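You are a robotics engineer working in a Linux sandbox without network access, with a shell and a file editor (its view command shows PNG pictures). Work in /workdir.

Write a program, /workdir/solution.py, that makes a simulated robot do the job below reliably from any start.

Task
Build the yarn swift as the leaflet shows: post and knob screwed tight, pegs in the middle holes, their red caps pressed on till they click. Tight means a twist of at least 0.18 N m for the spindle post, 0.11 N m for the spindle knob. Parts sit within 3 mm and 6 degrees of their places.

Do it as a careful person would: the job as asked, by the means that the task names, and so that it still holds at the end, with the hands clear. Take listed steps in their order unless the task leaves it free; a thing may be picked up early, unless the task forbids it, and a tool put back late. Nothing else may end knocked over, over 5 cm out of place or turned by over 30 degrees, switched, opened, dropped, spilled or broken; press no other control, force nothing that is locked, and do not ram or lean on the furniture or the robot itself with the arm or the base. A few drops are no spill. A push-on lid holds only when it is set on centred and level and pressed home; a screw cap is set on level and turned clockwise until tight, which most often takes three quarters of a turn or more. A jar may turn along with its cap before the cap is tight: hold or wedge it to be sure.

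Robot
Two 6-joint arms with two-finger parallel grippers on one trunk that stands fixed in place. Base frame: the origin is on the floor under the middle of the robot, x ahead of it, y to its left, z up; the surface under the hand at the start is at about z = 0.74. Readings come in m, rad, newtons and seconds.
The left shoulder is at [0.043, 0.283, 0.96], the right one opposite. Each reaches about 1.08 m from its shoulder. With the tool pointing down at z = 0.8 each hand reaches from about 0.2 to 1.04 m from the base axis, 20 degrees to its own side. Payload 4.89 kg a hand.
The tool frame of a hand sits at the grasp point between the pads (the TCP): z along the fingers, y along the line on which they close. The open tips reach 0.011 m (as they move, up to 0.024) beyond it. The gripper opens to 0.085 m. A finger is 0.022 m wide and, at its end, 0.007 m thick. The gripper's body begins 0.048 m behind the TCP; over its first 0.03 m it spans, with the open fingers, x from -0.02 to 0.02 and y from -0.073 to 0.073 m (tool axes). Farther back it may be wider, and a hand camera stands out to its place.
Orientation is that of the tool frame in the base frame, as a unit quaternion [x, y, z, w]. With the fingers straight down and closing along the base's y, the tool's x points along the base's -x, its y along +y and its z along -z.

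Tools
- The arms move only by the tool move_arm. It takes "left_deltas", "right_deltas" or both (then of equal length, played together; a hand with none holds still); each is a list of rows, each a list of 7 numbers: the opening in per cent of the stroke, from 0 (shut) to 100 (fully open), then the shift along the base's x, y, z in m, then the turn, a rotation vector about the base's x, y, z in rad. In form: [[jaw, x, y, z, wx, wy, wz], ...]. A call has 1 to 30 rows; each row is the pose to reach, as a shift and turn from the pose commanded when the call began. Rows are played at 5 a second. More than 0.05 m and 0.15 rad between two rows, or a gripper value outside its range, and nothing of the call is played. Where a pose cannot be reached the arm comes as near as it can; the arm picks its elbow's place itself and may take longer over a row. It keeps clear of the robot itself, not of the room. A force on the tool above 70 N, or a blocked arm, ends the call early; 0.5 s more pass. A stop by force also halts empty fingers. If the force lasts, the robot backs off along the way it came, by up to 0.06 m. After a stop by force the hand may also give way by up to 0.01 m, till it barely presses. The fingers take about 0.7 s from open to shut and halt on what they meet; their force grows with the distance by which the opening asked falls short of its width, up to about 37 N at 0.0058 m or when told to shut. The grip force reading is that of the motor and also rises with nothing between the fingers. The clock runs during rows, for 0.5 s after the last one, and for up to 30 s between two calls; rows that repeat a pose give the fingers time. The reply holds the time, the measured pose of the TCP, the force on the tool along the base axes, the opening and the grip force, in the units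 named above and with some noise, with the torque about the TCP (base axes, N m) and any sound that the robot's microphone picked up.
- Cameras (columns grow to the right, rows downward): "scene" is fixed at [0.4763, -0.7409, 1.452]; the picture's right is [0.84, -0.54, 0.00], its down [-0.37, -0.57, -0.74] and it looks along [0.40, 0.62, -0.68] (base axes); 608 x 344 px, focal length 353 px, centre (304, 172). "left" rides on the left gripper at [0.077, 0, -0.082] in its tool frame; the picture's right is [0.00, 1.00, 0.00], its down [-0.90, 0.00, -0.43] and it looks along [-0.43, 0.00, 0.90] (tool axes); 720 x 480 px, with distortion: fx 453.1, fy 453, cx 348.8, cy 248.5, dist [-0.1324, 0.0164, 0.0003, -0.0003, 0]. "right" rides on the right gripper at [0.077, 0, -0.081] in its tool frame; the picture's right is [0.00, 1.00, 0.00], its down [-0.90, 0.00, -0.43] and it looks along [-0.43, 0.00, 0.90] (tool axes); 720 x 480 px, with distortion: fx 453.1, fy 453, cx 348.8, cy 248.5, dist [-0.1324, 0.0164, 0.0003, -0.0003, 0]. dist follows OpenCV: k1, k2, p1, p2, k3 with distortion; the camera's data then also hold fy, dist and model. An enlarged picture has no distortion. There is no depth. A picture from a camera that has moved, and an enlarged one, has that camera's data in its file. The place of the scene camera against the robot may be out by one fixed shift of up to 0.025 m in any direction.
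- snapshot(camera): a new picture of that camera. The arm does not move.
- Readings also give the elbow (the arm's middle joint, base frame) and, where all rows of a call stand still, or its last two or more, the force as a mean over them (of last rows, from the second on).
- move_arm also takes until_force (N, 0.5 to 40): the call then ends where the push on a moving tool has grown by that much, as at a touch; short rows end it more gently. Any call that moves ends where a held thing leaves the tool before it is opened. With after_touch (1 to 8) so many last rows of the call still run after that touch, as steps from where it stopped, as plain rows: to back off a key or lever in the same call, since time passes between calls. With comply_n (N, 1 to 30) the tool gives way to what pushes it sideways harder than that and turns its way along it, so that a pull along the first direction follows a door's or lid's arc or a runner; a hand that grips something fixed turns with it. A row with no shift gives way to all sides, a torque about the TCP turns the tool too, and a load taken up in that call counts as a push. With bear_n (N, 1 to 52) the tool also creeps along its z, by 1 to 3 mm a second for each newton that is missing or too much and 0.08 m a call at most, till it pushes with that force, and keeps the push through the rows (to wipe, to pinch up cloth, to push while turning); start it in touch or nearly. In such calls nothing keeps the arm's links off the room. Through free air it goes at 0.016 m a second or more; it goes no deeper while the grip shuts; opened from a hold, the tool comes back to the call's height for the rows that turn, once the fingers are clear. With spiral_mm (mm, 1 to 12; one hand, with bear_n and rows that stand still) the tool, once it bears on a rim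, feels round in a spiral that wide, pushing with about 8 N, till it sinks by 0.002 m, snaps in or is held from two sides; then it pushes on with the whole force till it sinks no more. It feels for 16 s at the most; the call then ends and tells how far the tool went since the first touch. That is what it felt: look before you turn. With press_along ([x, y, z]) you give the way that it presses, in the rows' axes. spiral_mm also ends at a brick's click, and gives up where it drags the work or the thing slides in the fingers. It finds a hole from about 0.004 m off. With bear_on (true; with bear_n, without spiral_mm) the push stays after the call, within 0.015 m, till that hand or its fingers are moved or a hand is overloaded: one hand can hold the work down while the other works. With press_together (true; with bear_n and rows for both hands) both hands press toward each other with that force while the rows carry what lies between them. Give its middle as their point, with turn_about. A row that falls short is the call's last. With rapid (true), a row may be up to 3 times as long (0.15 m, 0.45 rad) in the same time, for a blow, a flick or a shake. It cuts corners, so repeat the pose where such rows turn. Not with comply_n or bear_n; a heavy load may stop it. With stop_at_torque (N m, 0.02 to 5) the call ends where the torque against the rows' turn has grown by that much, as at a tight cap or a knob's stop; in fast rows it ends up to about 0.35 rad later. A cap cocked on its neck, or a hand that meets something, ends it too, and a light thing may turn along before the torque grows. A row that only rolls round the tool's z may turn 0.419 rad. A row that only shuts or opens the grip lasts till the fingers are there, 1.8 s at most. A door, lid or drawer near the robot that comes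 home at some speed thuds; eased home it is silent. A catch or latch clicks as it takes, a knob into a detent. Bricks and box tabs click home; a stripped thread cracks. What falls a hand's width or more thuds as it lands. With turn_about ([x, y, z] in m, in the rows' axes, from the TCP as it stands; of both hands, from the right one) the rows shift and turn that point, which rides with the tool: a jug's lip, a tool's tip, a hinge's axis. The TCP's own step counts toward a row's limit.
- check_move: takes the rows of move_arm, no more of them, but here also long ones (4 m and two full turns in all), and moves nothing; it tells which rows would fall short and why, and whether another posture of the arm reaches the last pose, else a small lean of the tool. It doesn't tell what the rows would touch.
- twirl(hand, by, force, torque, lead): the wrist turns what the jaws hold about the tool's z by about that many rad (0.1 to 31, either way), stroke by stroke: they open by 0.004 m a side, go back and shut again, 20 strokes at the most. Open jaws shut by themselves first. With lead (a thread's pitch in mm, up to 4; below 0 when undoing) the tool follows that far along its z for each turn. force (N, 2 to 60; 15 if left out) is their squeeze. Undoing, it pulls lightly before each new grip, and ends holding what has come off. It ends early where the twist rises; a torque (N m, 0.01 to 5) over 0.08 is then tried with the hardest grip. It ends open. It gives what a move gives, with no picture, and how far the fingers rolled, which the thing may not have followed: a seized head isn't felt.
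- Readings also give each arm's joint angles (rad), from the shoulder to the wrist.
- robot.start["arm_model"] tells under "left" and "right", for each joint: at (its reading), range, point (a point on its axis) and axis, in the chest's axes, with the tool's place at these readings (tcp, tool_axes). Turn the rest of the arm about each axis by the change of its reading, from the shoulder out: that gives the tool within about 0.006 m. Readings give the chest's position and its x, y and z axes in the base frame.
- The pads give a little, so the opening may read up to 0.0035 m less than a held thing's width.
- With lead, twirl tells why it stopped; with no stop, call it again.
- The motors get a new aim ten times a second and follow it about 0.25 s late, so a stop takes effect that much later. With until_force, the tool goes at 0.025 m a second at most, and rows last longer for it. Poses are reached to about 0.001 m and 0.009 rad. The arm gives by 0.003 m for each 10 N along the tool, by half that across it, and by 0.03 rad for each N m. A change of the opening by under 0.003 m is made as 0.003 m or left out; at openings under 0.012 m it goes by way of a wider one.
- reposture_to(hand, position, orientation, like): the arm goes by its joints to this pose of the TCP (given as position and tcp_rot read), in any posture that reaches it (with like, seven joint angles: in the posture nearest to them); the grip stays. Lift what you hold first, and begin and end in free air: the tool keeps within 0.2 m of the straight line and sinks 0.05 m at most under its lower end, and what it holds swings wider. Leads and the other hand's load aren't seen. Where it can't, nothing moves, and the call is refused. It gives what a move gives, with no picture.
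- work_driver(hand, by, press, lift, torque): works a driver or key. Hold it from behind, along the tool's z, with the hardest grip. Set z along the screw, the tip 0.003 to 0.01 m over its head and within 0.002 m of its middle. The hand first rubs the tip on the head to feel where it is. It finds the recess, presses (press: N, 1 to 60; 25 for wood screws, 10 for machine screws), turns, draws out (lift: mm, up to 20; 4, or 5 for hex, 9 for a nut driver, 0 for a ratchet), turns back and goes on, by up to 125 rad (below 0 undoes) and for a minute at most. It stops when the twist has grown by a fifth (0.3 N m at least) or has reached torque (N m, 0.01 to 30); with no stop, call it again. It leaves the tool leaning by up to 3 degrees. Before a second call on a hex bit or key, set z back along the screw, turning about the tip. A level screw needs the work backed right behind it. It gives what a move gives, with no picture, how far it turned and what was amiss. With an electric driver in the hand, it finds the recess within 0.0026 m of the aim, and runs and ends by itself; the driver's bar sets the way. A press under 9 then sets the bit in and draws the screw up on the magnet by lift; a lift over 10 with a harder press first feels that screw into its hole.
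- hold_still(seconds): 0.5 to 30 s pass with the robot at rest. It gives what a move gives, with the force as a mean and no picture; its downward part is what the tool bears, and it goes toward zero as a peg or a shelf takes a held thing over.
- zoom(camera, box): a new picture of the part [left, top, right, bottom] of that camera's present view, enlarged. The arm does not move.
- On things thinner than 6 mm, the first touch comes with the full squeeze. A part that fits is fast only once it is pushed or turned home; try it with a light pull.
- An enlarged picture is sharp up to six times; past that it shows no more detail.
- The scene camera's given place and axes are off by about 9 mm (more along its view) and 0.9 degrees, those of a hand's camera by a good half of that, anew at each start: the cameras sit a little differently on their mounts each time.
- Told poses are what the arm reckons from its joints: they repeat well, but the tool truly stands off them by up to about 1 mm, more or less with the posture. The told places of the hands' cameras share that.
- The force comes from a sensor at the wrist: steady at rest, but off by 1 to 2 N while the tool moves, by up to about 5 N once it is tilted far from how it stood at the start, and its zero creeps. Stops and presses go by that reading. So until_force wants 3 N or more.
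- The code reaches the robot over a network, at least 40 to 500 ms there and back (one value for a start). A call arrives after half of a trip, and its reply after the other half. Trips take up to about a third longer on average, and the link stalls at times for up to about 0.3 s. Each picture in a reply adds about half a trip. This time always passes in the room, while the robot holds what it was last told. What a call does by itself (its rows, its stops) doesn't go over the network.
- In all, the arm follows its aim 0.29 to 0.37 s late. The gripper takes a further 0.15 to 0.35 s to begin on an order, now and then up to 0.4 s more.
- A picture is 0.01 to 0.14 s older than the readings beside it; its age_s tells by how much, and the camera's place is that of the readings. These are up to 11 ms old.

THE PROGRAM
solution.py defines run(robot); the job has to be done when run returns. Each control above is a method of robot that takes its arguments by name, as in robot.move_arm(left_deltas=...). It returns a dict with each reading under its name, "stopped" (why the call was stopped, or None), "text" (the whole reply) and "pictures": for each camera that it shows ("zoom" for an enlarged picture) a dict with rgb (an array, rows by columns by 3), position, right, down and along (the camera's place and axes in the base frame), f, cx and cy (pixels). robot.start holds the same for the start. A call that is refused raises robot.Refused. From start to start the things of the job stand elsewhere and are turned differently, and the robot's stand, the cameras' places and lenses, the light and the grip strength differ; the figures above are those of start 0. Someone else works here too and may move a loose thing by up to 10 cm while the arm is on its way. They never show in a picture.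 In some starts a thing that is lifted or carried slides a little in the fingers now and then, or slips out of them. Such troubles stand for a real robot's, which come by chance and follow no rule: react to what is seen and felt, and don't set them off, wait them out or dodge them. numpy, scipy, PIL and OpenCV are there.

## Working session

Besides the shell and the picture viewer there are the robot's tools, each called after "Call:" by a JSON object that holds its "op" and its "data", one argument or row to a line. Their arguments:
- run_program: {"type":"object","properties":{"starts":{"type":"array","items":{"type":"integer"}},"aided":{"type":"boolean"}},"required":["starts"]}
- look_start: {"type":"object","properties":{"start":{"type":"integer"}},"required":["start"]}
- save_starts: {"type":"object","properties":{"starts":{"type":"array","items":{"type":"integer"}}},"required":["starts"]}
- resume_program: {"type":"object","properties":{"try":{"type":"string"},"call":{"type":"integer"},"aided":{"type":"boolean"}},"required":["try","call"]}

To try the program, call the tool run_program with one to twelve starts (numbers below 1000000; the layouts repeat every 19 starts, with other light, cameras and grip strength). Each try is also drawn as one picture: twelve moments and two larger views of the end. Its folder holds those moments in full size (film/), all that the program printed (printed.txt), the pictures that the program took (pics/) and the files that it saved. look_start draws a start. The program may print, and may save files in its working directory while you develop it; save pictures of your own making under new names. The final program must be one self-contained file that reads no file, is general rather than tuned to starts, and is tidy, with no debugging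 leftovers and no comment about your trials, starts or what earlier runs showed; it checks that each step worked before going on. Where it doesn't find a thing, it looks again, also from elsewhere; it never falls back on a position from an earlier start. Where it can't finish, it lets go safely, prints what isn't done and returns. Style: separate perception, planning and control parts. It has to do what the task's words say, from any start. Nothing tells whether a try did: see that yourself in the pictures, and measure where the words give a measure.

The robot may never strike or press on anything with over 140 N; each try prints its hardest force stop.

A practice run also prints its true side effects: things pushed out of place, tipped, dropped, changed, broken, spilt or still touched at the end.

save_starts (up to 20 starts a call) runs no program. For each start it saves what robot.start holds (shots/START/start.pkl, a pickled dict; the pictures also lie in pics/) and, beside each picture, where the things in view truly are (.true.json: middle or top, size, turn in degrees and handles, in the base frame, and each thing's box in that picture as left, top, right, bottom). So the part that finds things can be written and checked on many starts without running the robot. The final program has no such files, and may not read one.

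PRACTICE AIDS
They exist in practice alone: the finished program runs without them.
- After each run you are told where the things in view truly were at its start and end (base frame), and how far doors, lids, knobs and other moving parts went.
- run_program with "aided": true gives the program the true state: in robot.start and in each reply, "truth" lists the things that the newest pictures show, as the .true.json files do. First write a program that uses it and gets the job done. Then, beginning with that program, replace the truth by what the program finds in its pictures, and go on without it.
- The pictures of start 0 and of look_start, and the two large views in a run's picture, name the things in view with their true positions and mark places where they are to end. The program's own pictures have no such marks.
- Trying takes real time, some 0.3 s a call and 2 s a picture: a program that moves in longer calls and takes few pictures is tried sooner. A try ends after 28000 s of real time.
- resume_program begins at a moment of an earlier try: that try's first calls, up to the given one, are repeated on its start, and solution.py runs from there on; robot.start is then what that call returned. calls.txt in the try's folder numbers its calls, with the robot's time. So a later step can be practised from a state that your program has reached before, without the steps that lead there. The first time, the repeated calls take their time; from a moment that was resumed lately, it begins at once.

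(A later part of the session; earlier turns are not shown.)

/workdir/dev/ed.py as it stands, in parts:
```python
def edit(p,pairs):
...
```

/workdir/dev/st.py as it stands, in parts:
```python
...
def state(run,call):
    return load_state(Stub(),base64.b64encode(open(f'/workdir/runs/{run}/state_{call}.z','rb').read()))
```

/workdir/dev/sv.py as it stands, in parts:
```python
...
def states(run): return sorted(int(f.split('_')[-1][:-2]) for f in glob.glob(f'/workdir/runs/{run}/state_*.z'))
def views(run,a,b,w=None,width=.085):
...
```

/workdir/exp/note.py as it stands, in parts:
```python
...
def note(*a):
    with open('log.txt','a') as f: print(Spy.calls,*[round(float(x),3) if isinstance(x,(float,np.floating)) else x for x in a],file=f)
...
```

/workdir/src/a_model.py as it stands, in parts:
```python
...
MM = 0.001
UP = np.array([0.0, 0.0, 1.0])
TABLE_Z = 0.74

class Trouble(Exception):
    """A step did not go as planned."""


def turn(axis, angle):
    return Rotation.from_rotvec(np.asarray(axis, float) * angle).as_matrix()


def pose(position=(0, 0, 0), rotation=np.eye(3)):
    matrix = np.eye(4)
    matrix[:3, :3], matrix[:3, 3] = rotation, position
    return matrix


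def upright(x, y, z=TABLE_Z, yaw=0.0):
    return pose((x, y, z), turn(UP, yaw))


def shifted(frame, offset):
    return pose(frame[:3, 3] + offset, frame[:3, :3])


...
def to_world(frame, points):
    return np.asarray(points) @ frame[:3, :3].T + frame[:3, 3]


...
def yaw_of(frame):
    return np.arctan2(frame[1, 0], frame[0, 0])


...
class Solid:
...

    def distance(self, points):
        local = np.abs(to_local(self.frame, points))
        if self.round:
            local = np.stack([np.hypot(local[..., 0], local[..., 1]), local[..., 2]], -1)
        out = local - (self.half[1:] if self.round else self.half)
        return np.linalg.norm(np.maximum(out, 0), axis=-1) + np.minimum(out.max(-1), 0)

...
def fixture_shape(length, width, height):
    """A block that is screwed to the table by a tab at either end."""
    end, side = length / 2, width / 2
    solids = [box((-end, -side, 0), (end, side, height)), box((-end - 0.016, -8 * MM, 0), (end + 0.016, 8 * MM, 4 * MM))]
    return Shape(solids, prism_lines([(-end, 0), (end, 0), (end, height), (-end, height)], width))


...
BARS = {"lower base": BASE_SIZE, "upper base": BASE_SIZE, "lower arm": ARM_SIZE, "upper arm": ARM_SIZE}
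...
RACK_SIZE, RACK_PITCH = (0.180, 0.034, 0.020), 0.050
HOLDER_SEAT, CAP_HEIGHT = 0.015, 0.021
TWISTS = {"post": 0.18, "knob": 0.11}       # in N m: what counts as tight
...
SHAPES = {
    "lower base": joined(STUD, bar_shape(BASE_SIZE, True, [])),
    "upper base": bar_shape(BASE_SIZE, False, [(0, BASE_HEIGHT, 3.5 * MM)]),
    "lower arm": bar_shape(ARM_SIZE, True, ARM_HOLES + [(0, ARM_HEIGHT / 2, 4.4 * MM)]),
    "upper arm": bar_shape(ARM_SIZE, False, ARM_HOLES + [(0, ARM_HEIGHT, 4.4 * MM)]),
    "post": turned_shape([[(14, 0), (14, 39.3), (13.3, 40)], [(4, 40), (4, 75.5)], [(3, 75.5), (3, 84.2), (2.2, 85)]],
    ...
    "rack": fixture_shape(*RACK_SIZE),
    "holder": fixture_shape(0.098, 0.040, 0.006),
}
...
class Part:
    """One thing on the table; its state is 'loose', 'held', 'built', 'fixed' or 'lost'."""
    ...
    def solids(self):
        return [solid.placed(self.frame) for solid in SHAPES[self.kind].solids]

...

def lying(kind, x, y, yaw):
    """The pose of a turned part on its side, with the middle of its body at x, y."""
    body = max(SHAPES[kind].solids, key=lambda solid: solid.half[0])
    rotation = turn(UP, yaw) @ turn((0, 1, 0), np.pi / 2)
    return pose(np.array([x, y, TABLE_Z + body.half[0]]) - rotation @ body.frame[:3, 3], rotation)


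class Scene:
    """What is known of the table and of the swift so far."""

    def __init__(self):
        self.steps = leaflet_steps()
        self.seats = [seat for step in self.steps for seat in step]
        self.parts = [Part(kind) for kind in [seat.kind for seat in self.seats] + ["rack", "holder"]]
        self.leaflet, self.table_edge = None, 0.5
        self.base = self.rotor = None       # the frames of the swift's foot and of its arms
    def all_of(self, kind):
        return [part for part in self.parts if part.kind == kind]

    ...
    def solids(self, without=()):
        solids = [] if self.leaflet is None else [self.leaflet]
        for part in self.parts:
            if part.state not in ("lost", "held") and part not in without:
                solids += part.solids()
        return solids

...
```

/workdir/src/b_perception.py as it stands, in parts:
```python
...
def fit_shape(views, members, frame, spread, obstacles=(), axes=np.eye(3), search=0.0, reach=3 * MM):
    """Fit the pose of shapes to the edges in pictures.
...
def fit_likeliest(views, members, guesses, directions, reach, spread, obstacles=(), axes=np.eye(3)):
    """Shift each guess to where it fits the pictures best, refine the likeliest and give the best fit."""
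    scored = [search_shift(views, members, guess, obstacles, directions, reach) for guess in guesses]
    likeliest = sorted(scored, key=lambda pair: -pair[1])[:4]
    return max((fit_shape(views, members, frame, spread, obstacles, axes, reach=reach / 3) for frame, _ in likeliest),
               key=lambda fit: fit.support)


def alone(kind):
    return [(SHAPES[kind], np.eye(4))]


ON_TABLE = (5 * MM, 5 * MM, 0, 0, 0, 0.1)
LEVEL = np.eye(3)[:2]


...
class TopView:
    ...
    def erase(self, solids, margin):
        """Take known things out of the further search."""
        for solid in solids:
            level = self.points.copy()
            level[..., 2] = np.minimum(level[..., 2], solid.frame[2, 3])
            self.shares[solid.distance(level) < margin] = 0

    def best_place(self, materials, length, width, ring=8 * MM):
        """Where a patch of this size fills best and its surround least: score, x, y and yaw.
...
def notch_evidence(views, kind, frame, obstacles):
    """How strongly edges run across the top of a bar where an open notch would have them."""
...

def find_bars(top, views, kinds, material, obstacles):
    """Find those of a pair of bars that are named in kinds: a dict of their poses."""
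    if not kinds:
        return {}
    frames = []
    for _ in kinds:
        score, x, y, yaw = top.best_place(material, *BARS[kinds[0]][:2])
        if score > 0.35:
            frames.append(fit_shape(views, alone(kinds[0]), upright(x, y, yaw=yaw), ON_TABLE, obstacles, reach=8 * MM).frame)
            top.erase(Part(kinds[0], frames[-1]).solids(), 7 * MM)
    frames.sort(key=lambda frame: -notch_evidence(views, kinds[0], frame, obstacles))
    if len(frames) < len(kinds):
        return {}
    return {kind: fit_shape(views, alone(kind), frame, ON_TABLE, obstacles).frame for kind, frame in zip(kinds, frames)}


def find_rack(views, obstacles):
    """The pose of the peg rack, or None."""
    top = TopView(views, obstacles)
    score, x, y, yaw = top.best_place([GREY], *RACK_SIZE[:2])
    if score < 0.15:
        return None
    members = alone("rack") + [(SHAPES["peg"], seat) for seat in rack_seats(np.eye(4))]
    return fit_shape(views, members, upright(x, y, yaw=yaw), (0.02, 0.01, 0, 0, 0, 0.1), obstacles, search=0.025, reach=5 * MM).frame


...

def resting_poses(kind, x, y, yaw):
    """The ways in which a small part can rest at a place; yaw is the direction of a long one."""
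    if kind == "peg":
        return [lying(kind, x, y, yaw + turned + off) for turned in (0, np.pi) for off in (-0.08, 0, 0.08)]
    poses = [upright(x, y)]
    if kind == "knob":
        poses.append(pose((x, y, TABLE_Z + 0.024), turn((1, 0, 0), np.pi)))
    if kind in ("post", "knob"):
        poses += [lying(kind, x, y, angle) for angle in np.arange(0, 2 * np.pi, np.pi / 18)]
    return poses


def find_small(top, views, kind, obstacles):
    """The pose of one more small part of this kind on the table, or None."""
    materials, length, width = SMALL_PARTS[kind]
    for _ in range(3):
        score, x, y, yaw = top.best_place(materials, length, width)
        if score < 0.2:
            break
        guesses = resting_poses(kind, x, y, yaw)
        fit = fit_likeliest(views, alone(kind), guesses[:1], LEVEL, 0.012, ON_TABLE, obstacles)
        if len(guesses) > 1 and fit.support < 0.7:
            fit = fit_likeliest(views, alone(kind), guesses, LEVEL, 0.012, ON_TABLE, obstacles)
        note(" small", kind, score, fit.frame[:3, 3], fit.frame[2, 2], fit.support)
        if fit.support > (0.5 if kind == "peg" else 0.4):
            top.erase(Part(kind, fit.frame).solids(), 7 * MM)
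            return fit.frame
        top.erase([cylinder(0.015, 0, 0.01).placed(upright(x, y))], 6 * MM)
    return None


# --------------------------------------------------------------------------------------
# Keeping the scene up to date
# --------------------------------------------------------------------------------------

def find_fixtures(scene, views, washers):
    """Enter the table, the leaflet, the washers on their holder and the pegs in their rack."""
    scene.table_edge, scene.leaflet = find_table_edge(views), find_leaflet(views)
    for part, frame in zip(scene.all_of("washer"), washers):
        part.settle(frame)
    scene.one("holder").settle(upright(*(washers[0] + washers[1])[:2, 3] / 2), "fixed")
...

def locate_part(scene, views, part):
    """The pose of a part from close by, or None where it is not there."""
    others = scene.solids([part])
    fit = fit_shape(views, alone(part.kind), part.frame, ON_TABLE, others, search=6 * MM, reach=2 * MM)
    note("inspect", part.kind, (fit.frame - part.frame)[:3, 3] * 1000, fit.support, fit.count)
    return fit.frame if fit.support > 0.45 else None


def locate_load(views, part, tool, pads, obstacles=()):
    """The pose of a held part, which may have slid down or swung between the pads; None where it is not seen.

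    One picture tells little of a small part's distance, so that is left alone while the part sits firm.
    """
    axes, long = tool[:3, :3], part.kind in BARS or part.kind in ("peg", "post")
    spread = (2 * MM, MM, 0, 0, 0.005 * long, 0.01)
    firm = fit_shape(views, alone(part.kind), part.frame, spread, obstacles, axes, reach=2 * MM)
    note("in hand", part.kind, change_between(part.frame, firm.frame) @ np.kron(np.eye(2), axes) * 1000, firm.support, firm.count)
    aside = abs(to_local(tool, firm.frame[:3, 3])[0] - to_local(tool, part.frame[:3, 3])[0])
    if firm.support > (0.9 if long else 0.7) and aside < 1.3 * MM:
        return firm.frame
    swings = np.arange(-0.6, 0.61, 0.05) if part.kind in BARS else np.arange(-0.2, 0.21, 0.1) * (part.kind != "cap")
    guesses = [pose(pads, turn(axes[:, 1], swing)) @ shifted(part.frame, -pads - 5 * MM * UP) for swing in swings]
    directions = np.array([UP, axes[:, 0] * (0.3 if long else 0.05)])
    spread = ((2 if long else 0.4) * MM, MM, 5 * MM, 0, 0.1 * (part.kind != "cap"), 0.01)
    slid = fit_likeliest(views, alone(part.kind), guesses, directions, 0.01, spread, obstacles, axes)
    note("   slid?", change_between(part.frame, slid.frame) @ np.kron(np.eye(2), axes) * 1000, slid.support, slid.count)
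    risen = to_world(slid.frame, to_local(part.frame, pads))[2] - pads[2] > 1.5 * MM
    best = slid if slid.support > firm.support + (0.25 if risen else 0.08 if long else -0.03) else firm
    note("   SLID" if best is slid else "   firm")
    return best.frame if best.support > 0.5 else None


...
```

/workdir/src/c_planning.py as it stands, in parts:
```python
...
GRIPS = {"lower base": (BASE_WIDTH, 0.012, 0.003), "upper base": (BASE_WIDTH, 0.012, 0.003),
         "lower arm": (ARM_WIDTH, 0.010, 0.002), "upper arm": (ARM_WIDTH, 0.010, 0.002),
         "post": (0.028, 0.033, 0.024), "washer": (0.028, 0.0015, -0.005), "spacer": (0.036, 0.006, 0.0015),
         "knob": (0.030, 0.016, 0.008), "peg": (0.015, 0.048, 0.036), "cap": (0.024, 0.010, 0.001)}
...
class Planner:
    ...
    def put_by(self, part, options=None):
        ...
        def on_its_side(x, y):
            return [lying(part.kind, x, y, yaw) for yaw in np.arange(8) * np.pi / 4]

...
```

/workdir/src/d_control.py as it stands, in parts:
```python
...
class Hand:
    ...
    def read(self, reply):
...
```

```bash
cd /workdir && cat > /tmp/e4.py <<'EOF'
exec(open('dev/ed.py').read())
edit('src/a_model.py',[
('''class Trouble(Exception):
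    """A step did not go as planned."""
''','''class Trouble(Exception):
    """A step did not go as planned."""


class Surprise(Exception):
    """A closer look has shown that a step has to be planned anew."""
'''),
('''    def distance(self, points):''','''    def bottom(self):
        slopes = np.abs(self.frame[2, :3])
        return self.frame[2, 3] - (self.half[1:] @ (np.hypot(*slopes[:2]), slopes[2]) if self.round else self.half @ slopes)

    def distance(self, points):'''),
(('def lying(kind','class Scene:'),'''def body_middle(kind):
    """The middle of a bar, or of the thickest piece of a turned part, in the part's own frame."""
    if kind in BARS:
        return UP * BARS[kind][2] / 2
    return max(SHAPES[kind].solids, key=lambda solid: solid.half[0]).frame[:3, 3]


def resting(kind, x, y, yaw=0.0, pitch=0.0, roll=0.0):
    """The pose of a part that touches the table in some attitude, with the middle of its body over x, y."""
    rotation = Rotation.from_euler("xyz", (roll, pitch, yaw)).as_matrix()
    frame = pose((x, y, 0) - rotation @ body_middle(kind), rotation)
    return shifted(frame, UP * (TABLE_Z - min(solid.bottom() for solid in Part(kind, frame).solids())))


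'''),
])
edit('src/b_perception.py',[
(('def find_bars(','def find_rack('),'''def resting_poses(kind, x, y, yaw):
    """The ways in which a part can rest on the table at a place, the usual one first; yaw is where a long one points."""
    if kind in BARS:
        rolls = (0, np.pi / 2, -np.pi / 2, np.pi) + (2.62, -2.62) * (kind == "lower base")
        return [resting(kind, x, y, yaw, roll=roll) for roll in rolls]
    if kind == "peg":
        return [resting(kind, x, y, yaw + turned + off, np.pi / 2) for off in (0, -0.08, 0.08) for turned in (0, np.pi)]
    poses = [upright(x, y)]
    if kind in ("knob", "cap"):
        poses.append(resting(kind, x, y, pitch=np.pi))
    if kind != "washer":
        poses += [resting(kind, x, y, angle, np.pi / 2) for angle in np.arange(36) * np.pi / 18]
    return poses


def propped_poses(kind, x, y, yaw):
    """The ways in which a part can lean or lie on other things at a place."""
    pitches = np.array([0.05, 0.1, 0.16, 0.23, 0.32, 0.45])
    if kind in BARS:
        leaning = [resting(kind, x, y, yaw + turned, pitch, roll)
                   for turned in (0, np.pi) for pitch in pitches[:5] for roll in (0, np.pi)]
        leaning += [resting(kind, x, y, yaw, roll=roll) for roll in (0.3, 0.6, -0.3, -0.6)]
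    elif kind == "peg":
        leaning = [resting(kind, x, y, yaw + turned, np.pi / 2 + side * pitch)
                   for turned in (0, np.pi) for pitch in pitches[2:] for side in (-1, 1)]
    else:
        leaning = []
    flat = resting_poses(kind, x, y, yaw)[:2 if kind == "peg" else 1]
    return leaning + [shifted(frame, UP * height) for frame in flat for height in (HOLDER_SIZE[2], BASE_HEIGHT)]


def fit_resting(views, kind, x, y, yaw, obstacles):
    """Fit a part near a place to pictures from several sides, trying less usual poses while it fits poorly."""
    poses = resting_poses(kind, x, y, yaw)
    fit = fit_likeliest(views, alone(kind), poses[:1], LEVEL, 0.012, ON_TABLE, obstacles)
    for guesses, spread, enough, gain in ((poses[1:], ON_TABLE, 0.75, 0.12 if kind == "cap" else 0.02),
                                          (propped_poses(kind, x, y, yaw), PROPPED, 0.6, 0.15)):
        if guesses and fit.support < enough:
            other = fit_likeliest(views, alone(kind), guesses, LEVEL, 0.012, spread, obstacles)
            note("  other pose", kind, fit.support, other.support, other.frame[:3, 3], other.frame[2, :3])
            fit = other if other.support > fit.support + gain else fit
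    note(" found?", kind, fit.frame[:3, 3], fit.frame[2, :3], fit.support, fit.count)
    return fit


def find_bars(top, views, kinds, material, obstacles):
    """Find those of a pair of bars that are named in kinds: a dict of their poses."""
    if not kinds:
        return {}
    frames = []
    for _ in kinds:
        score, x, y, yaw = top.best_place(material, *BARS[kinds[0]][:2])
        if score > 0.3:
            frames.append(fit_shape(views, alone(kinds[0]), upright(x, y, yaw=yaw), ON_TABLE, obstacles, reach=8 * MM).frame)
            top.erase(Part(kinds[0], frames[-1]).solids(), 7 * MM)
    frames.sort(key=lambda frame: -notch_evidence(views, kinds[0], frame, obstacles))
    if len(frames) < len(kinds):
        return {}
    return {kind: fit_resting(views, kind, *frame[:2, 3], yaw_of(frame), obstacles).frame
            for kind, frame in zip(kinds, frames)}


'''),
(('def resting_poses(kind, x, y, yaw):\n    """The ways in which a small','def find_small('),''),
(('        guesses = resting_poses(kind, x, y, yaw)\n        fit = fit_likeliest(views, alone(kind), guesses[:1]','        if fit.support > (0.5 if'),'''        note(" small", kind, score)
        fit = fit_resting(views, kind, x, y, yaw, obstacles)
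'''),
("LEVEL = np.eye(3)[:2]\n","PROPPED = (5 * MM, 5 * MM, 5 * MM, 0.05, 0.05, 0.1)\nLEVEL = np.eye(3)[:2]\n"),
(('def locate_part(','def locate_load('),'''def locate_part(scene, views, part):
    """The pose of a part from close by, or None where it is not there; one on the table may prove to be toppled."""
    others = scene.solids([part])
    fit = fit_shape(views, alone(part.kind), part.frame, ON_TABLE, others, search=6 * MM, reach=2 * MM)
    note("inspect", part.kind, (fit.frame - part.frame)[:3, 3] * 1000, fit.support, fit.count)
    on_table = min(solid.bottom() for solid in part.solids()) < TABLE_Z + 2 * MM
    if part.state == "loose" and on_table and fit.support < (0.9 if part.kind == "cap" else 0.6):
        axis = part.frame[:3, 0 if part.kind in BARS else 2]
        x, y, _ = to_world(part.frame, body_middle(part.kind))
        guesses = resting_poses(part.kind, x, y, np.arctan2(axis[1], axis[0]))
        other = fit_likeliest(views, alone(part.kind), guesses, LEVEL, 8 * MM, ON_TABLE, others)
        note("  or", other.frame[2, :3], other.support, other.count)
        fit = other if other.support > max(fit.support + 0.08, 0.6) else fit
    return fit.frame if fit.support > 0.45 else None


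'''),
])
edit('src/a_model.py',[
("HOLDER_SEAT, CAP_HEIGHT = 0.015, 0.021","HOLDER_SIZE, HOLDER_SEAT = (0.098, 0.040, 0.006), 0.015\nCAP_HEIGHT = 0.021"),
("fixture_shape(0.098, 0.040, 0.006)","fixture_shape(*HOLDER_SIZE)"),
])
edit('src/c_planning.py',[("[lying(part.kind, x, y, yaw) for","[resting(part.kind, x, y, yaw, np.pi / 2) for")])
EOF
python3 /tmp/e4.py && grep -n "lying(" src/*.py dev/*.py | head; cat > dev/insp.py <<'EOF'
# replays the close looks before picks: insp.py KIND RUN...
exec(open('/workdir/dev/sv.py').read())
import re
def job(run):
    out=[]; L=open(f'/workdir/runs/{run}/log.txt').read().split('\n'); global note
    for i,l in enumerate(L):
        t=l.split()
        if len(t)>2 and t[1]=='PICK' and re.search('PICK ('+sys.argv[1]+')',l):
            c0=int(t[0]); nxt=[x for x in L[i+1:i+3] if ' inspect ' in x]
            if not nxt: continue
            c1=int(nxt[0].split()[0]); w=state(run,max(s for s in states(run) if s<=c0)); kind=re.search(r'PICK (.*?) (seat|by)',l).group(1)
            xyz=np.array(re.search(r'\[(.*?)\]',l).group(1).split(),float)
            part=min([p for p in w.scene.all_of(kind) if p.frame is not None],key=lambda p:np.linalg.norm(p.frame[:3,3]-xyz))
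            if part.state!='loose': continue
            n=[]; note=lambda *a:n.append(' '.join(str(round(x,2)) if isinstance(x,float) else str(x) for x in a))
            t0=time.time(); f=locate_part(w.scene,views(run,c0+1,c1,w,GRIPS[kind][0]+.016),part)
            out.append(f'{run} {c1} '+' | '.join(n)+(' NONE' if f is None else ' SWITCH' if f[:3,2]@part.frame[:3,2]<.9 else '')+f' {time.time()-t0:.1f}s')
    return '\n'.join(out)
if __name__=='__main__':
    from multiprocessing import Pool
    with Pool(2) as P: print('\n'.join(P.map(job,sys.argv[2:])))
EOF
python3 dev/insp.py cap $(cd runs; ls -d 047*) > /tmp/o.txt; wc -l /tmp/o.txt; grep "  or" /tmp/o.txt | cut -c1-140; grep -v "  or" /tmp/o.txt | awk '{print $(NF-2)}' | sort | uniq -c | tr '\n' ' '
```

```text
dev/t1.py:6:jobs=[([0,1],'post',lying(.656,.329,-1.3),SY),([2,3],'washer',upright(.8,.2585,.755),S),([4],'spacer',upright(.949,.246),S),([5],'lower base',upright(.864,.064,yaw=1.65),SY),([6],'knob',upright(.99,.03),S),([7],'lower arm',upright(.82,.45,yaw=.15),SY),([8],'upper base',upright(.732,.002,yaw=1.3),SY),([9],'cap',upright(.672,-.193),S),([10],'peg',upright(.762,-.34,.755),S)]
dev/t4.py:6:    G=[upright(x,y)]+[lying('post',x,y,yaw) for yaw in np.arange(0,2*np.pi,np.pi/8)]
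71 /tmp/o.txt
047_start10 260 inspect cap [-1.19 -0.03  0.  ] 0.66 85 |   or [0. 0. 1.] 0.67 85 0.5s
047_start10 554 inspect cap [0.08 0.27 0.  ] 0.87 86 |   or [0. 0. 1.] 0.87 87 0.5s
047_start10 590 inspect cap [-0.41 -0.64  0.  ] 0.87 87 |   or [0. 0. 1.] 0.87 87 0.5s
047_start10 665 inspect cap [1.37 0.09 0.  ] 0.78 85 |   or [0. 0. 1.] 0.78 85 0.5s
047_start11 508 inspect cap [-0.13  0.32  0.  ] 0.8 86 |   or [0. 0. 1.] 0.8 86 0.5s
047_start11 544 inspect cap [0.34 0.61 0.  ] 0.76 86 |   or [0. 0. 1.] 0.76 86 0.5s
047_start11 580 inspect cap [-0.26  0.34  0.  ] 0.77 86 |   or [0. 0. 1.] 0.77 86 0.5s
047_start12 244 inspect cap [0.57 0.15 0.  ] 0.8 85 |   or [0. 0. 1.] 0.8 85 0.5s
047_start12 528 inspect cap [-6.22 -0.76  0.  ] 0.24 88 |   or [-1. -0.  0.] 0.42 77 NONE 0.5s
047_start12 583 inspect cap [-5.33  2.61  0.  ] 0.22 85 |   or [0. 0. 1.] 0.65 85 0.5s
047_start13 72 inspect cap [ 0.5 -3.5  0. ] 0.0 86 |   or [-1.  0.  0.] 0.0 82 NONE 0.4s
047_start13 94 inspect cap [0.42 0.39 0.  ] 0.78 86 |   or [0. 0. 1.] 0.78 86 0.5s
047_start13 536 inspect cap [0.11 0.47 0.  ] 0.85 86 |   or [0. 0. 1.] 0.85 85 0.5s
047_start13 570 inspect cap [ 2.76 -6.19  0.  ] 0.41 87 |   or [0. 0. 1.] 0.51 85 NONE 0.5s
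047_start13 607 inspect cap [-0.23  0.26  0.  ] 0.87 62 |   or [0. 0. 1.] 0.87 62 0.5s
047_start14 73 inspect cap [0.13 0.53 0.  ] 0.84 85 |   or [0. 0. 1.] 0.84 85 0.5s
047_start14 521 inspect cap [-0.21 -0.2   0.  ] 0.77 87 |   or [0. 0. 1.] 0.79 86 0.5s
047_start14 553 inspect cap [-0.03  0.43  0.  ] 0.83 87 |   or [0. 0. 1.] 0.83 87 0.5s
047_start14 687 inspect cap [1.94 0.4  0.  ] 0.76 96 |   or [0. 0. 1.] 0.76 96 0.5s
047_start14 700 inspect cap [-3.27  1.54  0.  ] 0.62 86 |   or [-1.  0.  0.] 0.86 86 SWITCH 0.5s
047_start14 726 inspect cap [0.21 2.22 0.  ] 0.66 87 |   or [-1.  0.  0.] 0.84 83 SWITCH 0.5s
047_start14 768 inspect cap [-1.5   0.52  0.  ] 0.51 86 |   or [-1.  0.  0.] 0.69 84 SWITCH 0.5s
047_start14 811 inspect cap [1.31 0.2  0.  ] 0.78 86 |   or [-1.  0.  0.] 0.91 111 SWITCH 0.5s
047_start14 896 inspect cap [ 0.74 -0.14  0.  ] 0.76 86 |   or [-1. -0.  0.] 0.9 109 SWITCH 0.5s
047_start14 922 inspect cap [0.49 1.73 0.  ] 0.74 85 |   or [-1. -0.  0.] 0.88 108 SWITCH 0.5s
047_start14 948 inspect cap [-0.6  -1.86  0.  ] 0.66 86 |   or [-1. -0.  0.] 0.96 105 SWITCH 0.5s
047_start17 593 inspect cap [ 0.04 -0.    0.  ] 0.84 86 |   or [0. 0. 1.] 0.84 86 0.5s
047_start17 705 inspect cap [0.45 0.66 0.  ] 0.87 86 |   or [0. 0. 1.] 0.87 86 0.5s
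047_start18 73 inspect cap [0.81 0.3  0.  ] 0.81 86 |   or [0. 0. 1.] 0.81 86 0.5s
047_start18 89 inspect cap [5.5 5.5 0. ] 0.0 87 |   or [-1.  0.  0.] 0.0 79 NONE 0.4s
047_start18 113 inspect cap [-3.78  1.79  0.  ] 0.83 86 |   or [0. 0. 1.] 0.74 86 0.5s
047_start18 684 inspect cap [-5.92  0.75  0.  ] 0.84 86 |   or [0. 0. 1.] 0.83 86 0.5s
047_start18 719 inspect cap [-5.7   0.65  0.  ] 0.72 85 |   or [0. 0. 1.] 0.8 87 0.5s
047_start5 532 inspect cap [0.09 0.34 0.  ] 0.81 85 |   or [0. 0. 1.] 0.83 86 0.5s
047_start5 567 inspect cap [ 0.15 -0.25  0.  ] 0.81 88 |   or [0. 0. 1.] 0.81 88 0.5s
047_start5 647 inspect cap [ 2.91 -1.83  0.  ] 0.86 86 |   or [-1.  0.  0.] 0.96 91 SWITCH 0.5s
047_start6 606 inspect cap [0.5  0.84 0.  ] 0.85 87 |   or [0. 0. 1.] 0.86 87 0.5s
047_start6 640 inspect cap [0.23 0.91 0.  ] 0.82 85 |   or [0. 0. 1.] 0.82 85 0.5s
047_start6 741 inspect cap [0.64 1.13 0.  ] 0.89 85 |   or [0. 0. 1.] 0.89 85 0.5s
047_start6 767 inspect cap [-0.22 -0.42  0.  ] 0.87 85 |   or [0. 0. 1.] 0.88 84 0.5s
047_start7 73 inspect cap [0.22 1.14 0.  ] 0.88 86 |   or [0. 0. 1.] 0.88 86 0.5s
047_start8 508 inspect cap [-0.77  0.42  0.  ] 0.74 86 |   or [0. 0. 1.] 0.74 86 0.5s
047_start8 611 inspect cap [ 1.42 -0.07  0.  ] 0.77 87 |   or [-1. -0.  0.] 0.89 90 SWITCH 0.5s
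047_start8 635 inspect cap [-0.4   0.08  0.  ] 0.81 86 |   or [-1. -0.  0.] 0.84 88 0.5s
047_start8 659 inspect cap [0.32 1.47 0.  ] 0.6 86 |   or [-1. -0.  0.] 0.94 90 SWITCH 0.5s
047_start8 683 inspect cap [-0.5 -0.   0. ] 0.68 87 |   or [-1. -0.  0.] 0.93 87 SWITCH 0.5s
047_start8 707 inspect cap [ 0.06 -0.34  0.  ] 0.72 83 |   or [-1.  0.  0.] 0.86 86 SWITCH 0.5s
047_start8 731 inspect cap [ 0.79 -0.06  0.  ] 0.8 86 |   or [-1. -0.  0.] 0.9 88 SWITCH 0.5s
047_start9 72 inspect cap [-0.83  0.21  0.  ] 0.77 86 |   or [0. 0. 1.] 0.77 86 0.5s
047_start9 88 inspect cap [1.44 0.55 0.  ] 0.44 85 |   or [-1.  0.  0.] 0.75 88 SWITCH 0.5s
047_start9 285 inspect cap [-1.43  0.76  0.  ] 0.84 86 |   or [0. 0. 1.] 0.84 86 0.5s
047_start9 615 inspect cap [1.37 0.57 0.  ] 0.56 85 |   or [-1.  0.  0.] 0.76 90 SWITCH 0.4s
047_start9 656 inspect cap [-0.31  0.69  0.  ] 0.56 87 |   or [-1.  0.  0.] 0.74 90 SWITCH 0.4s
047_start9 698 inspect cap [ 0.28 -0.1   0.  ] 0.88 85 |   or [0. 0. 1.] 0.9 86 0.5s
047_start9 734 inspect cap [-0.18 -0.34  0.  ] 0.89 85 |   or [0. 0. 1.] 0.92 86 0.4s
      2 0.91       3 0.92       4 0.93       2 0.94       4 0.95       1 0.99 
```

```bash
cd /workdir && ls && wc -l src/*.py && cat build.sh exp/go.py exp/note.py
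```

```text
build.sh
dev
exp
pics
res.sh
resm.sh
runs
shots
solution.py
src
src_v1
src_v2
src_v3
src_v4
start0
tools.py
   369 src/a_model.py
   678 src/b_perception.py
   735 src/c_planning.py
   281 src/d_control.py
   376 src/e_job.py
  2439 total
#!/bin/bash
# build.sh [extra file]: concatenates src into solution.py; with an extra file, appends it (experiments)
cd /workdir; cat src/[a-e]_*.py $@ > solution.py; python3 -c "import ast;ast.parse(open('/workdir/solution.py').read())"
MOST_TROUBLES=7
def run(robot):
    try:
        w=begin(robot)
        try: w.build(); note('BUILT'); print('BUILT')
        except Trouble as e: note('GAVE UP',e)
        w.stand_clear()
    except Exception: note('CRASH',traceback.format_exc()); print(traceback.format_exc()[-600:])

import pickle, base64, traceback, time, zlib
np.set_printoptions(suppress=True,precision=2,linewidth=200)
class Spy:
    calls=0; t=0
    def __init__(self,robot): self._r=robot; self.start=robot.start; self.Refused=robot.Refused
    def __getattr__(self,name):
        f=getattr(self._r,name)
        def g(**k):
            r=f(**k); Spy.calls+=1; Spy.t=r.get('time_s',Spy.t)
            if r.get('heard'): note('  HEARD',r['heard'])
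            if r.get('stopped') and not ({'until_force','bear_n'}&set(k)): note('  STOPPED',r['stopped'])
            return r
        return g
def note(*a):
    with open('log.txt','a') as f: print(Spy.calls,*[round(float(x),3) if isinstance(x,(float,np.floating)) else x for x in a],file=f)
def save_state(w):
    c=w.scene
    st=dict(calls=Spy.calls,parts=[(p.frame,p.state,p.origin) for p in c.parts],seats=[None if s.part is None else c.parts.index(s.part) for s in c.seats],fast=[s.fast for s in c.seats],
      leaf=None if c.leaflet is None else (c.leaflet.frame,c.leaflet.half),
      plain={k:v for k,v in vars(c).items() if isinstance(v,(np.ndarray,float,int,bool,str,type(None)))},
      hands={s:dict(mount=h.mount,aim=h.aim,opening=h.opening,aim_readings=h.aim_readings,first_tool=h.first_tool,
         first_picture={k:(v if k!='rgb' else np.zeros_like(v)) for k,v in h.first_picture.items()},
         load=None if h.load is None else c.parts.index(h.load),grasp=None if h.grasp is None else dict(vars(h.grasp))) for s,h in w.hands.items()})
    open(f'state_{Spy.calls}.z','wb').write(zlib.compress(pickle.dumps(st))); note('STATE',round(Spy.t))
def load_state(robot,blob):
    st=pickle.loads(zlib.decompress(base64.b64decode(blob))); robot.start.setdefault('pictures',{})
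    for s in st['hands']: robot.start['pictures'][s]=st['hands'][s]['first_picture']
    w=Builder(robot); c=w.scene; Spy.calls=st['calls']; vars(c).update(st['plain'])
    for p,(f,s,o) in zip(c.parts,st['parts']): p.frame,p.state,p.origin=f,s,o
    for s,i in zip(c.seats,st['seats']): s.part=None if i is None else c.parts[i]
    for s,f in zip(c.seats,st.get('fast',[i is not None for i in st['seats']])): s.fast=f
    c.leaflet=None if st['leaf'] is None else Solid(*st['leaf'])
    for s,d in st['hands'].items():
        h=w.hands[s]; vars(h).update(d); h.load=None if d['load'] is None else c.parts[d['load']]; h.grasp=None if d['grasp'] is None else Grasp(**d['grasp'])
    return w
def begin(robot):
    robot=Spy(robot)
    if 'BLOBS' in globals(): return load_state(robot,BLOBS[min(BLOBS,key=lambda t:abs(t-robot.start['time_s']))])
    if 'BLOB' in globals(): return load_state(robot,BLOB)
    w=Builder(robot); w.first_look(); w.scene.move_swift(*[w.planner.choose_site()]*2); note('site',w.scene.base[:2,3],yaw_of(w.scene.base)); save_state(w); return w
```

```bash
cd /workdir && cat src/a_model.py
```

```text
"""Build a yarn swift with two arms.

The file has five parts: the model of the parts and of the gripper, perception, planning,
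control, and the job itself.  Lengths are in metres, angles in radians, forces in newtons.
A pose is a 4 x 4 matrix; a part's origin is the middle of its underside, with z up.
"""
import functools
import itertools
from dataclasses import dataclass, field, replace

import cv2
import numpy as np
from scipy.optimize import least_squares
from scipy.spatial.transform import Rotation

# ======================================================================================
# Model
# ======================================================================================

MM = 0.001
UP = np.array([0.0, 0.0, 1.0])
TABLE_Z = 0.74


class Trouble(Exception):
    """A step did not go as planned."""


class Surprise(Exception):
    """A closer look has shown that a step has to be planned anew."""


def turn(axis, angle):
    return Rotation.from_rotvec(np.asarray(axis, float) * angle).as_matrix()


def pose(position=(0, 0, 0), rotation=np.eye(3)):
    matrix = np.eye(4)
    matrix[:3, :3], matrix[:3, 3] = rotation, position
    return matrix


def upright(x, y, z=TABLE_Z, yaw=0.0):
    return pose((x, y, z), turn(UP, yaw))


def shifted(frame, offset):
    return pose(frame[:3, 3] + offset, frame[:3, :3])


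def inverse(frame):
    return pose(-frame[:3, 3] @ frame[:3, :3], frame[:3, :3].T)


def change_between(start, end):
    """The shift and the rotation vector that take one pose to another."""
    return np.concatenate([end[:3, 3] - start[:3, 3], Rotation.from_matrix(end[:3, :3] @ start[:3, :3].T).as_rotvec()])


def changed(frame, change):
    return pose(frame[:3, 3] + change[:3], Rotation.from_rotvec(change[3:]).as_matrix() @ frame[:3, :3])


def to_world(frame, points):
    return np.asarray(points) @ frame[:3, :3].T + frame[:3, 3]


def to_local(frame, points):
    return (np.asarray(points) - frame[:3, 3]) @ frame[:3, :3]


def yaw_of(frame):
    return np.arctan2(frame[1, 0], frame[0, 0])


def heading(angle):
    return np.array([np.cos(angle), np.sin(angle), 0.0])


def wrap(angle, period=2 * np.pi):
    return (angle + period / 2) % period - period / 2


def flat_distance(a, b):
    return float(np.linalg.norm(a[:2, 3] - b[:2, 3]))


@dataclass
class Solid:
    """A box, or a cylinder about its own z, given by its middle and its half sizes."""
    frame: np.ndarray
    half: np.ndarray
    round: bool = False

    def placed(self, frame):
        return Solid(frame @ self.frame, self.half, self.round)

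    def grown(self, margin):
        return Solid(self.frame, self.half + margin, self.round)

    def bottom(self):
        slopes = np.abs(self.frame[2, :3])
        return self.frame[2, 3] - (self.half[1:] @ (np.hypot(*slopes[:2]), slopes[2]) if self.round else self.half @ slopes)

    def distance(self, points):
        local = np.abs(to_local(self.frame, points))
        if self.round:
            local = np.stack([np.hypot(local[..., 0], local[..., 1]), local[..., 2]], -1)
        out = local - (self.half[1:] if self.round else self.half)
        return np.linalg.norm(np.maximum(out, 0), axis=-1) + np.minimum(out.max(-1), 0)

    def hides(self, eye, points, margin):
        """Tell for each point whether the solid, grown by margin, lies between it and the eye."""
        start = to_local(self.frame, eye)
        ray = to_local(self.frame, points) - start + 1e-12
        half = self.half + margin
        a, b = (-half - start) / ray, (half - start) / ray
        near, far = np.minimum(a, b), np.maximum(a, b)
        if self.round:
            square = (ray[..., :2] ** 2).sum(-1)
            middle = -(ray[..., :2] @ start[:2]) / square
            spread = np.sqrt(np.maximum(middle ** 2 - (start[:2] @ start[:2] - half[0] ** 2) / square, 0))
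            near[..., :2], far[..., :2] = (middle - spread)[..., None], (middle + spread)[..., None]
        return np.maximum(near.max(-1), 0) < np.minimum(far.min(-1), 1)

    def spheres(self):
        """Spheres that fill the solid and points on its edges, as rows of x, y, z and radius."""
        radius = self.half.min()
        counts = np.ceil(2 * (self.half - radius) / max(radius, 8 * MM)).astype(int) + 1
        centres = np.array(list(itertools.product(*map(np.linspace, radius - self.half, self.half - radius, counts))))
        if self.round:
            centres = centres[np.hypot(*centres[:, :2].T) <= self.half[0] - radius + MM]
            edges = np.array([heading(angle) * self.half[0] + UP * end * self.half[2]
                              for angle in np.arange(10) * np.pi / 5 for end in (-1, 1)])
        else:
            counts = np.ceil(2 * self.half / 0.014).astype(int) + 1
            edges = np.array(list(itertools.product(*map(np.linspace, -self.half, self.half, counts))))
            edges = edges[np.isclose(abs(edges), self.half).sum(1) >= 2]
        radii = np.concatenate([np.full(len(centres), radius), np.zeros(len(edges))])
        return np.column_stack([to_world(self.frame, np.vstack([centres, edges])), radii])


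def box(low, high):
    low, high = np.array(low, float), np.array(high, float)
    return Solid(pose((low + high) / 2), np.abs(high - low) / 2)


def cylinder(radius, bottom, top):
    return Solid(pose((0, 0, (bottom + top) / 2)), np.array([radius, radius, (top - bottom) / 2]), True)


@dataclass
class Shape:
    """What a part fills, and the edges by which it shows in a picture."""
    solids: list
    lines: list = field(default_factory=list)       # straight edges: pairs of points
    rims: list = field(default_factory=list)        # level circles: x, z, radius
    profiles: list = field(default_factory=list)    # turned surfaces: radius and z, from below


def prism_lines(outline, width):
    corners = [[np.array([x, side * width / 2, z]) for x, z in outline] for side in (-1, 1)]
    lines = [(ring[i - 1], ring[i]) for ring in corners for i in range(len(ring))]
    return lines + list(zip(*corners))


def fixture_shape(length, width, height):
    """A block that is screwed to the table by a tab at either end."""
    end, side = length / 2, width / 2
    solids = [box((-end, -side, 0), (end, side, height)), box((-end - 0.016, -8 * MM, 0), (end + 0.016, 8 * MM, 4 * MM))]
    return Shape(solids, prism_lines([(-end, 0), (end, 0), (end, height), (-end, height)], width))


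def bar_shape(size, notch_up, rims):
    length, width, height, notch = size
    end, gap, side = length / 2, notch / 2, width / 2
    back, face = (0, height) if notch_up else (height, 0)
    outline = [(-end, back), (end, back), (end, face), (gap, face), (gap, height / 2),
               (-gap, height / 2), (-gap, face), (-end, face)]
    solids = [box((-end, -side, 0), (-gap, side, height)), box((gap, -side, 0), (end, side, height)),
              box((-end, -side, back), (end, side, height / 2))]
    return Shape(solids, prism_lines(outline, width), rims)


def turned_shape(profiles, cylinders, rims=()):
    """All arguments are in millimetres."""
    return Shape([cylinder(*np.multiply(c, MM)) for c in cylinders],
                 rims=[(0, z * MM, radius * MM) for radius, z in rims],
                 profiles=[np.array(profile) * MM for profile in profiles])


def joined(turned, other):
    return Shape(turned.solids + other.solids, other.lines, other.rims, turned.profiles)


BASE_SIZE = BASE_LENGTH, BASE_WIDTH, BASE_HEIGHT, BASE_NOTCH = 0.260, 0.040, 0.022, 0.0412
ARM_SIZE = ARM_LENGTH, ARM_WIDTH, ARM_HEIGHT, ARM_NOTCH = 0.400, 0.032, 0.018, 0.0328
BARS = {"lower base": BASE_SIZE, "upper base": BASE_SIZE, "lower arm": ARM_SIZE, "upper arm": ARM_SIZE}
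PEG_HOLES = (0.10, 0.14, 0.18)
RACK_SIZE, RACK_PITCH = (0.180, 0.034, 0.020), 0.050
HOLDER_SIZE, HOLDER_SEAT = (0.098, 0.040, 0.006), 0.015
CAP_HEIGHT = 0.021
TWISTS = {"post": 0.18, "knob": 0.11}       # in N m: what counts as tight

ARM_HOLES = [(side * x, ARM_HEIGHT, 5 * MM) for side in (-1, 1) for x in PEG_HOLES]
STUD = turned_shape([[(3, 11), (3, 31), (2, 32)]], [(3, 11, 32)])
SHAPES = {
    "lower base": joined(STUD, bar_shape(BASE_SIZE, True, [])),
    "upper base": bar_shape(BASE_SIZE, False, [(0, BASE_HEIGHT, 3.5 * MM)]),
    "lower arm": bar_shape(ARM_SIZE, True, ARM_HOLES + [(0, ARM_HEIGHT / 2, 4.4 * MM)]),
    "upper arm": bar_shape(ARM_SIZE, False, ARM_HOLES + [(0, ARM_HEIGHT, 4.4 * MM)]),
    "post": turned_shape([[(14, 0), (14, 39.3), (13.3, 40)], [(4, 40), (4, 75.5)], [(3, 75.5), (3, 84.2), (2.2, 85)]],
                         [(14, 0, 40), (4, 40, 75.5), (3, 75.5, 85)]),
    "washer": turned_shape([[(13.5, 0), (14, 0.5), (14, 2.5), (13.5, 3)]], [(14, 0, 3)], [(5.0, 3)]),
    "spacer": turned_shape([[(17.5, 0), (18, 0.5), (18, 9.5), (17.5, 10)]], [(18, 0, 10)], [(4.4, 10)]),
    "knob": turned_shape([[(9, 0), (9, 8)], [(14.3, 8), (15, 10), (15, 20.3), (13, 24)]], [(9, 0, 8), (15, 8, 24)]),
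    "peg": turned_shape([[(3.3, -15.8), (4.7, -14.4), (4.7, 0)], [(7.5, 0.2), (7.5, 74.8)],
                         [(3.5, 75), (3.5, 81.9), (2.4, 83)]], [(4.7, -16, 0), (7.5, 0, 75), (3.5, 75, 83)]),
    "cap": turned_shape([[(8.5, 0), (11.1, 3.15), (11.9, 7), (11.9, 12.2), (10, 16.8), (6.4, 19.6), (0.1, 21)]],
                        [(12, 0, 21)], [(3.6, 0)]),
    "rack": fixture_shape(*RACK_SIZE),
    "holder": fixture_shape(*HOLDER_SIZE),
}


@dataclass(eq=False)
class Part:
    """One thing on the table; its state is 'loose', 'held', 'built', 'fixed' or 'lost'."""
    kind: str
    frame: np.ndarray = None
    state: str = "lost"
    origin: np.ndarray = None       # where a hand last took it from

    def solids(self):
        return [solid.placed(self.frame) for solid in SHAPES[self.kind].solids]

    def settle(self, frame, state="loose"):
        self.frame, self.state = frame, "lost" if frame is None else state


@dataclass(eq=False)
class Seat:
    """Where a part belongs in the swift."""
    kind: str
    place: np.ndarray       # in the frame of the base, or of the arms for what turns with them
    entry: float            # how far above that place the part first meets the swift
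    turns: bool = False
    part: Part = None
    fast: bool = False      # its part is in and, where that is asked, screwed tight or clicked home


HOLE_PLACES = [PEG_HOLES[1] * heading(i * np.pi / 2) for i in range(4)]


def leaflet_steps():
    """The steps of the leaflet in their order; a step is a list of seats for one kind of part."""
    def on_axis(kind, z, entry, yaw=0.0, turns=False):
        return [Seat(kind, upright(0, 0, z * MM, yaw), entry * MM, turns)]

    def on_arms(kind, z, entry):
        return [Seat(kind, pose(hole + UP * z * MM), entry * MM, True) for hole in HOLE_PLACES]

    return [on_axis("lower base", 0, 0), on_axis("upper base", 0, 22, np.pi / 2), on_axis("post", 22, 10),
            on_axis("washer", 62, 45), on_axis("spacer", 65, 42),
            on_axis("lower arm", 75, 32, 0, True), on_axis("upper arm", 75, 23, np.pi / 2, True),
            on_axis("washer", 93, 14), on_axis("knob", 97.5, 9.5), on_arms("peg", 93, 16), on_arms("cap", 168, 8)]


def rack_seats(rack):
    return [rack @ pose(((i - 1.5) * RACK_PITCH, 0, RACK_SIZE[2])) for i in range(4)]


def body_middle(kind):
    """The middle of a bar, or of the thickest piece of a turned part, in the part's own frame."""
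    if kind in BARS:
        return UP * BARS[kind][2] / 2
    return max(SHAPES[kind].solids, key=lambda solid: solid.half[0]).frame[:3, 3]


def resting(kind, x, y, yaw=0.0, pitch=0.0, roll=0.0):
    """The pose of a part that touches the table in some attitude, with the middle of its body over x, y."""
    rotation = Rotation.from_euler("xyz", (roll, pitch, yaw)).as_matrix()
    frame = pose((x, y, 0) - rotation @ body_middle(kind), rotation)
    return shifted(frame, UP * (TABLE_Z - min(solid.bottom() for solid in Part(kind, frame).solids())))


class Scene:
    """What is known of the table and of the swift so far."""

    def __init__(self):
        self.steps = leaflet_steps()
        self.seats = [seat for step in self.steps for seat in step]
        self.parts = [Part(kind) for kind in [seat.kind for seat in self.seats] + ["rack", "holder"]]
        self.leaflet, self.table_edge = None, 0.5
        self.base = self.rotor = None       # the frames of the swift's foot and of its arms

    def all_of(self, kind):
        return [part for part in self.parts if part.kind == kind]

    def one(self, kind):
        return self.all_of(kind)[0]

    def in_state(self, state):
        return [part for part in self.parts if part.state == state]

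    def solids(self, without=()):
        solids = [] if self.leaflet is None else [self.leaflet]
        for part in self.parts:
            if part.state not in ("lost", "held") and part not in without:
                solids += part.solids()
        return solids

    def occupied(self, frame):
        """Tell whether some part rests at the place of this pose."""
        return any(flat_distance(part.frame, frame) < 0.01 for part in self.in_state("loose") + self.in_state("built"))

    def open_seats(self):
        """The unfinished seats of the first step that is not done."""
        steps = ([seat for seat in step if not seat.fast] for step in self.steps)
        return next((seats for seats in steps if seats), [])

    def built(self, turns):
        return [seat for seat in self.seats if seat.part is not None and seat.turns == turns]

    def place_of(self, seat):
        return (self.rotor if seat.turns else self.base) @ seat.place

    def move_swift(self, base, rotor):
        self.base, self.rotor = base, rotor
        for seat in self.built(False) + self.built(True):
            seat.part.frame = self.place_of(seat)

    def fill(self, seat, part):
        seat.part, seat.fast = part, seat.kind not in ("post", "knob", "cap")
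        part.settle(self.place_of(seat), "built")

    def vacate(self, seat):
        seat.part.state, seat.part, seat.fast = "lost", None, False


JAW_STROKE = 0.085
CAMERA_PLACE = (0.077, 0.0, -0.082)
FINGER_HALF_WIDTH = 0.011


def finger_reach(opening):
    """How far the finger tips stand out beyond the tool point."""
    return float(np.interp(opening, [0, 0.015, 0.029, 0.047, 0.066, 0.085],
                           [0.0242, 0.0243, 0.0237, 0.0215, 0.0175, 0.011]))


def finger_solids(opening):
    """The fingers and their linkage in the tool frame."""
    tip, inner = finger_reach(opening), opening / 2
    knuckle = np.interp(opening, [0.0, 0.047, 0.085], [0.064, 0.068, 0.075])
    solids = []
    for side in (-1, 1):
        solids += [box((-0.011, side * inner, tip - 0.038), (0.011, side * (inner + 0.008), tip)),
                   box((-0.011, side * inner, tip - 0.038), (0.011, side * (inner + 0.015), tip - 0.006)),
                   box((-0.018, side * inner, tip - 0.070), (0.018, side * (inner + 0.032), tip - 0.040)),
                   box((-0.015, side * 0.02, -0.092), (0.015, side * knuckle, -0.052))]
    return solids


HAND_BODY = [box((-0.018, -0.035, -0.10), (0.018, 0.035, -0.048)),      # palm
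             cylinder(0.039, -0.18, -0.098),
             box((0.063, -0.016, -0.116), (0.099, 0.016, -0.082)),      # camera
             box((0.035, -0.008, -0.126), (0.070, 0.008, -0.104)),      # its bracket
             box((-0.057, -0.019, -0.121), (-0.030, 0.019, -0.082))]    # plug housing
```

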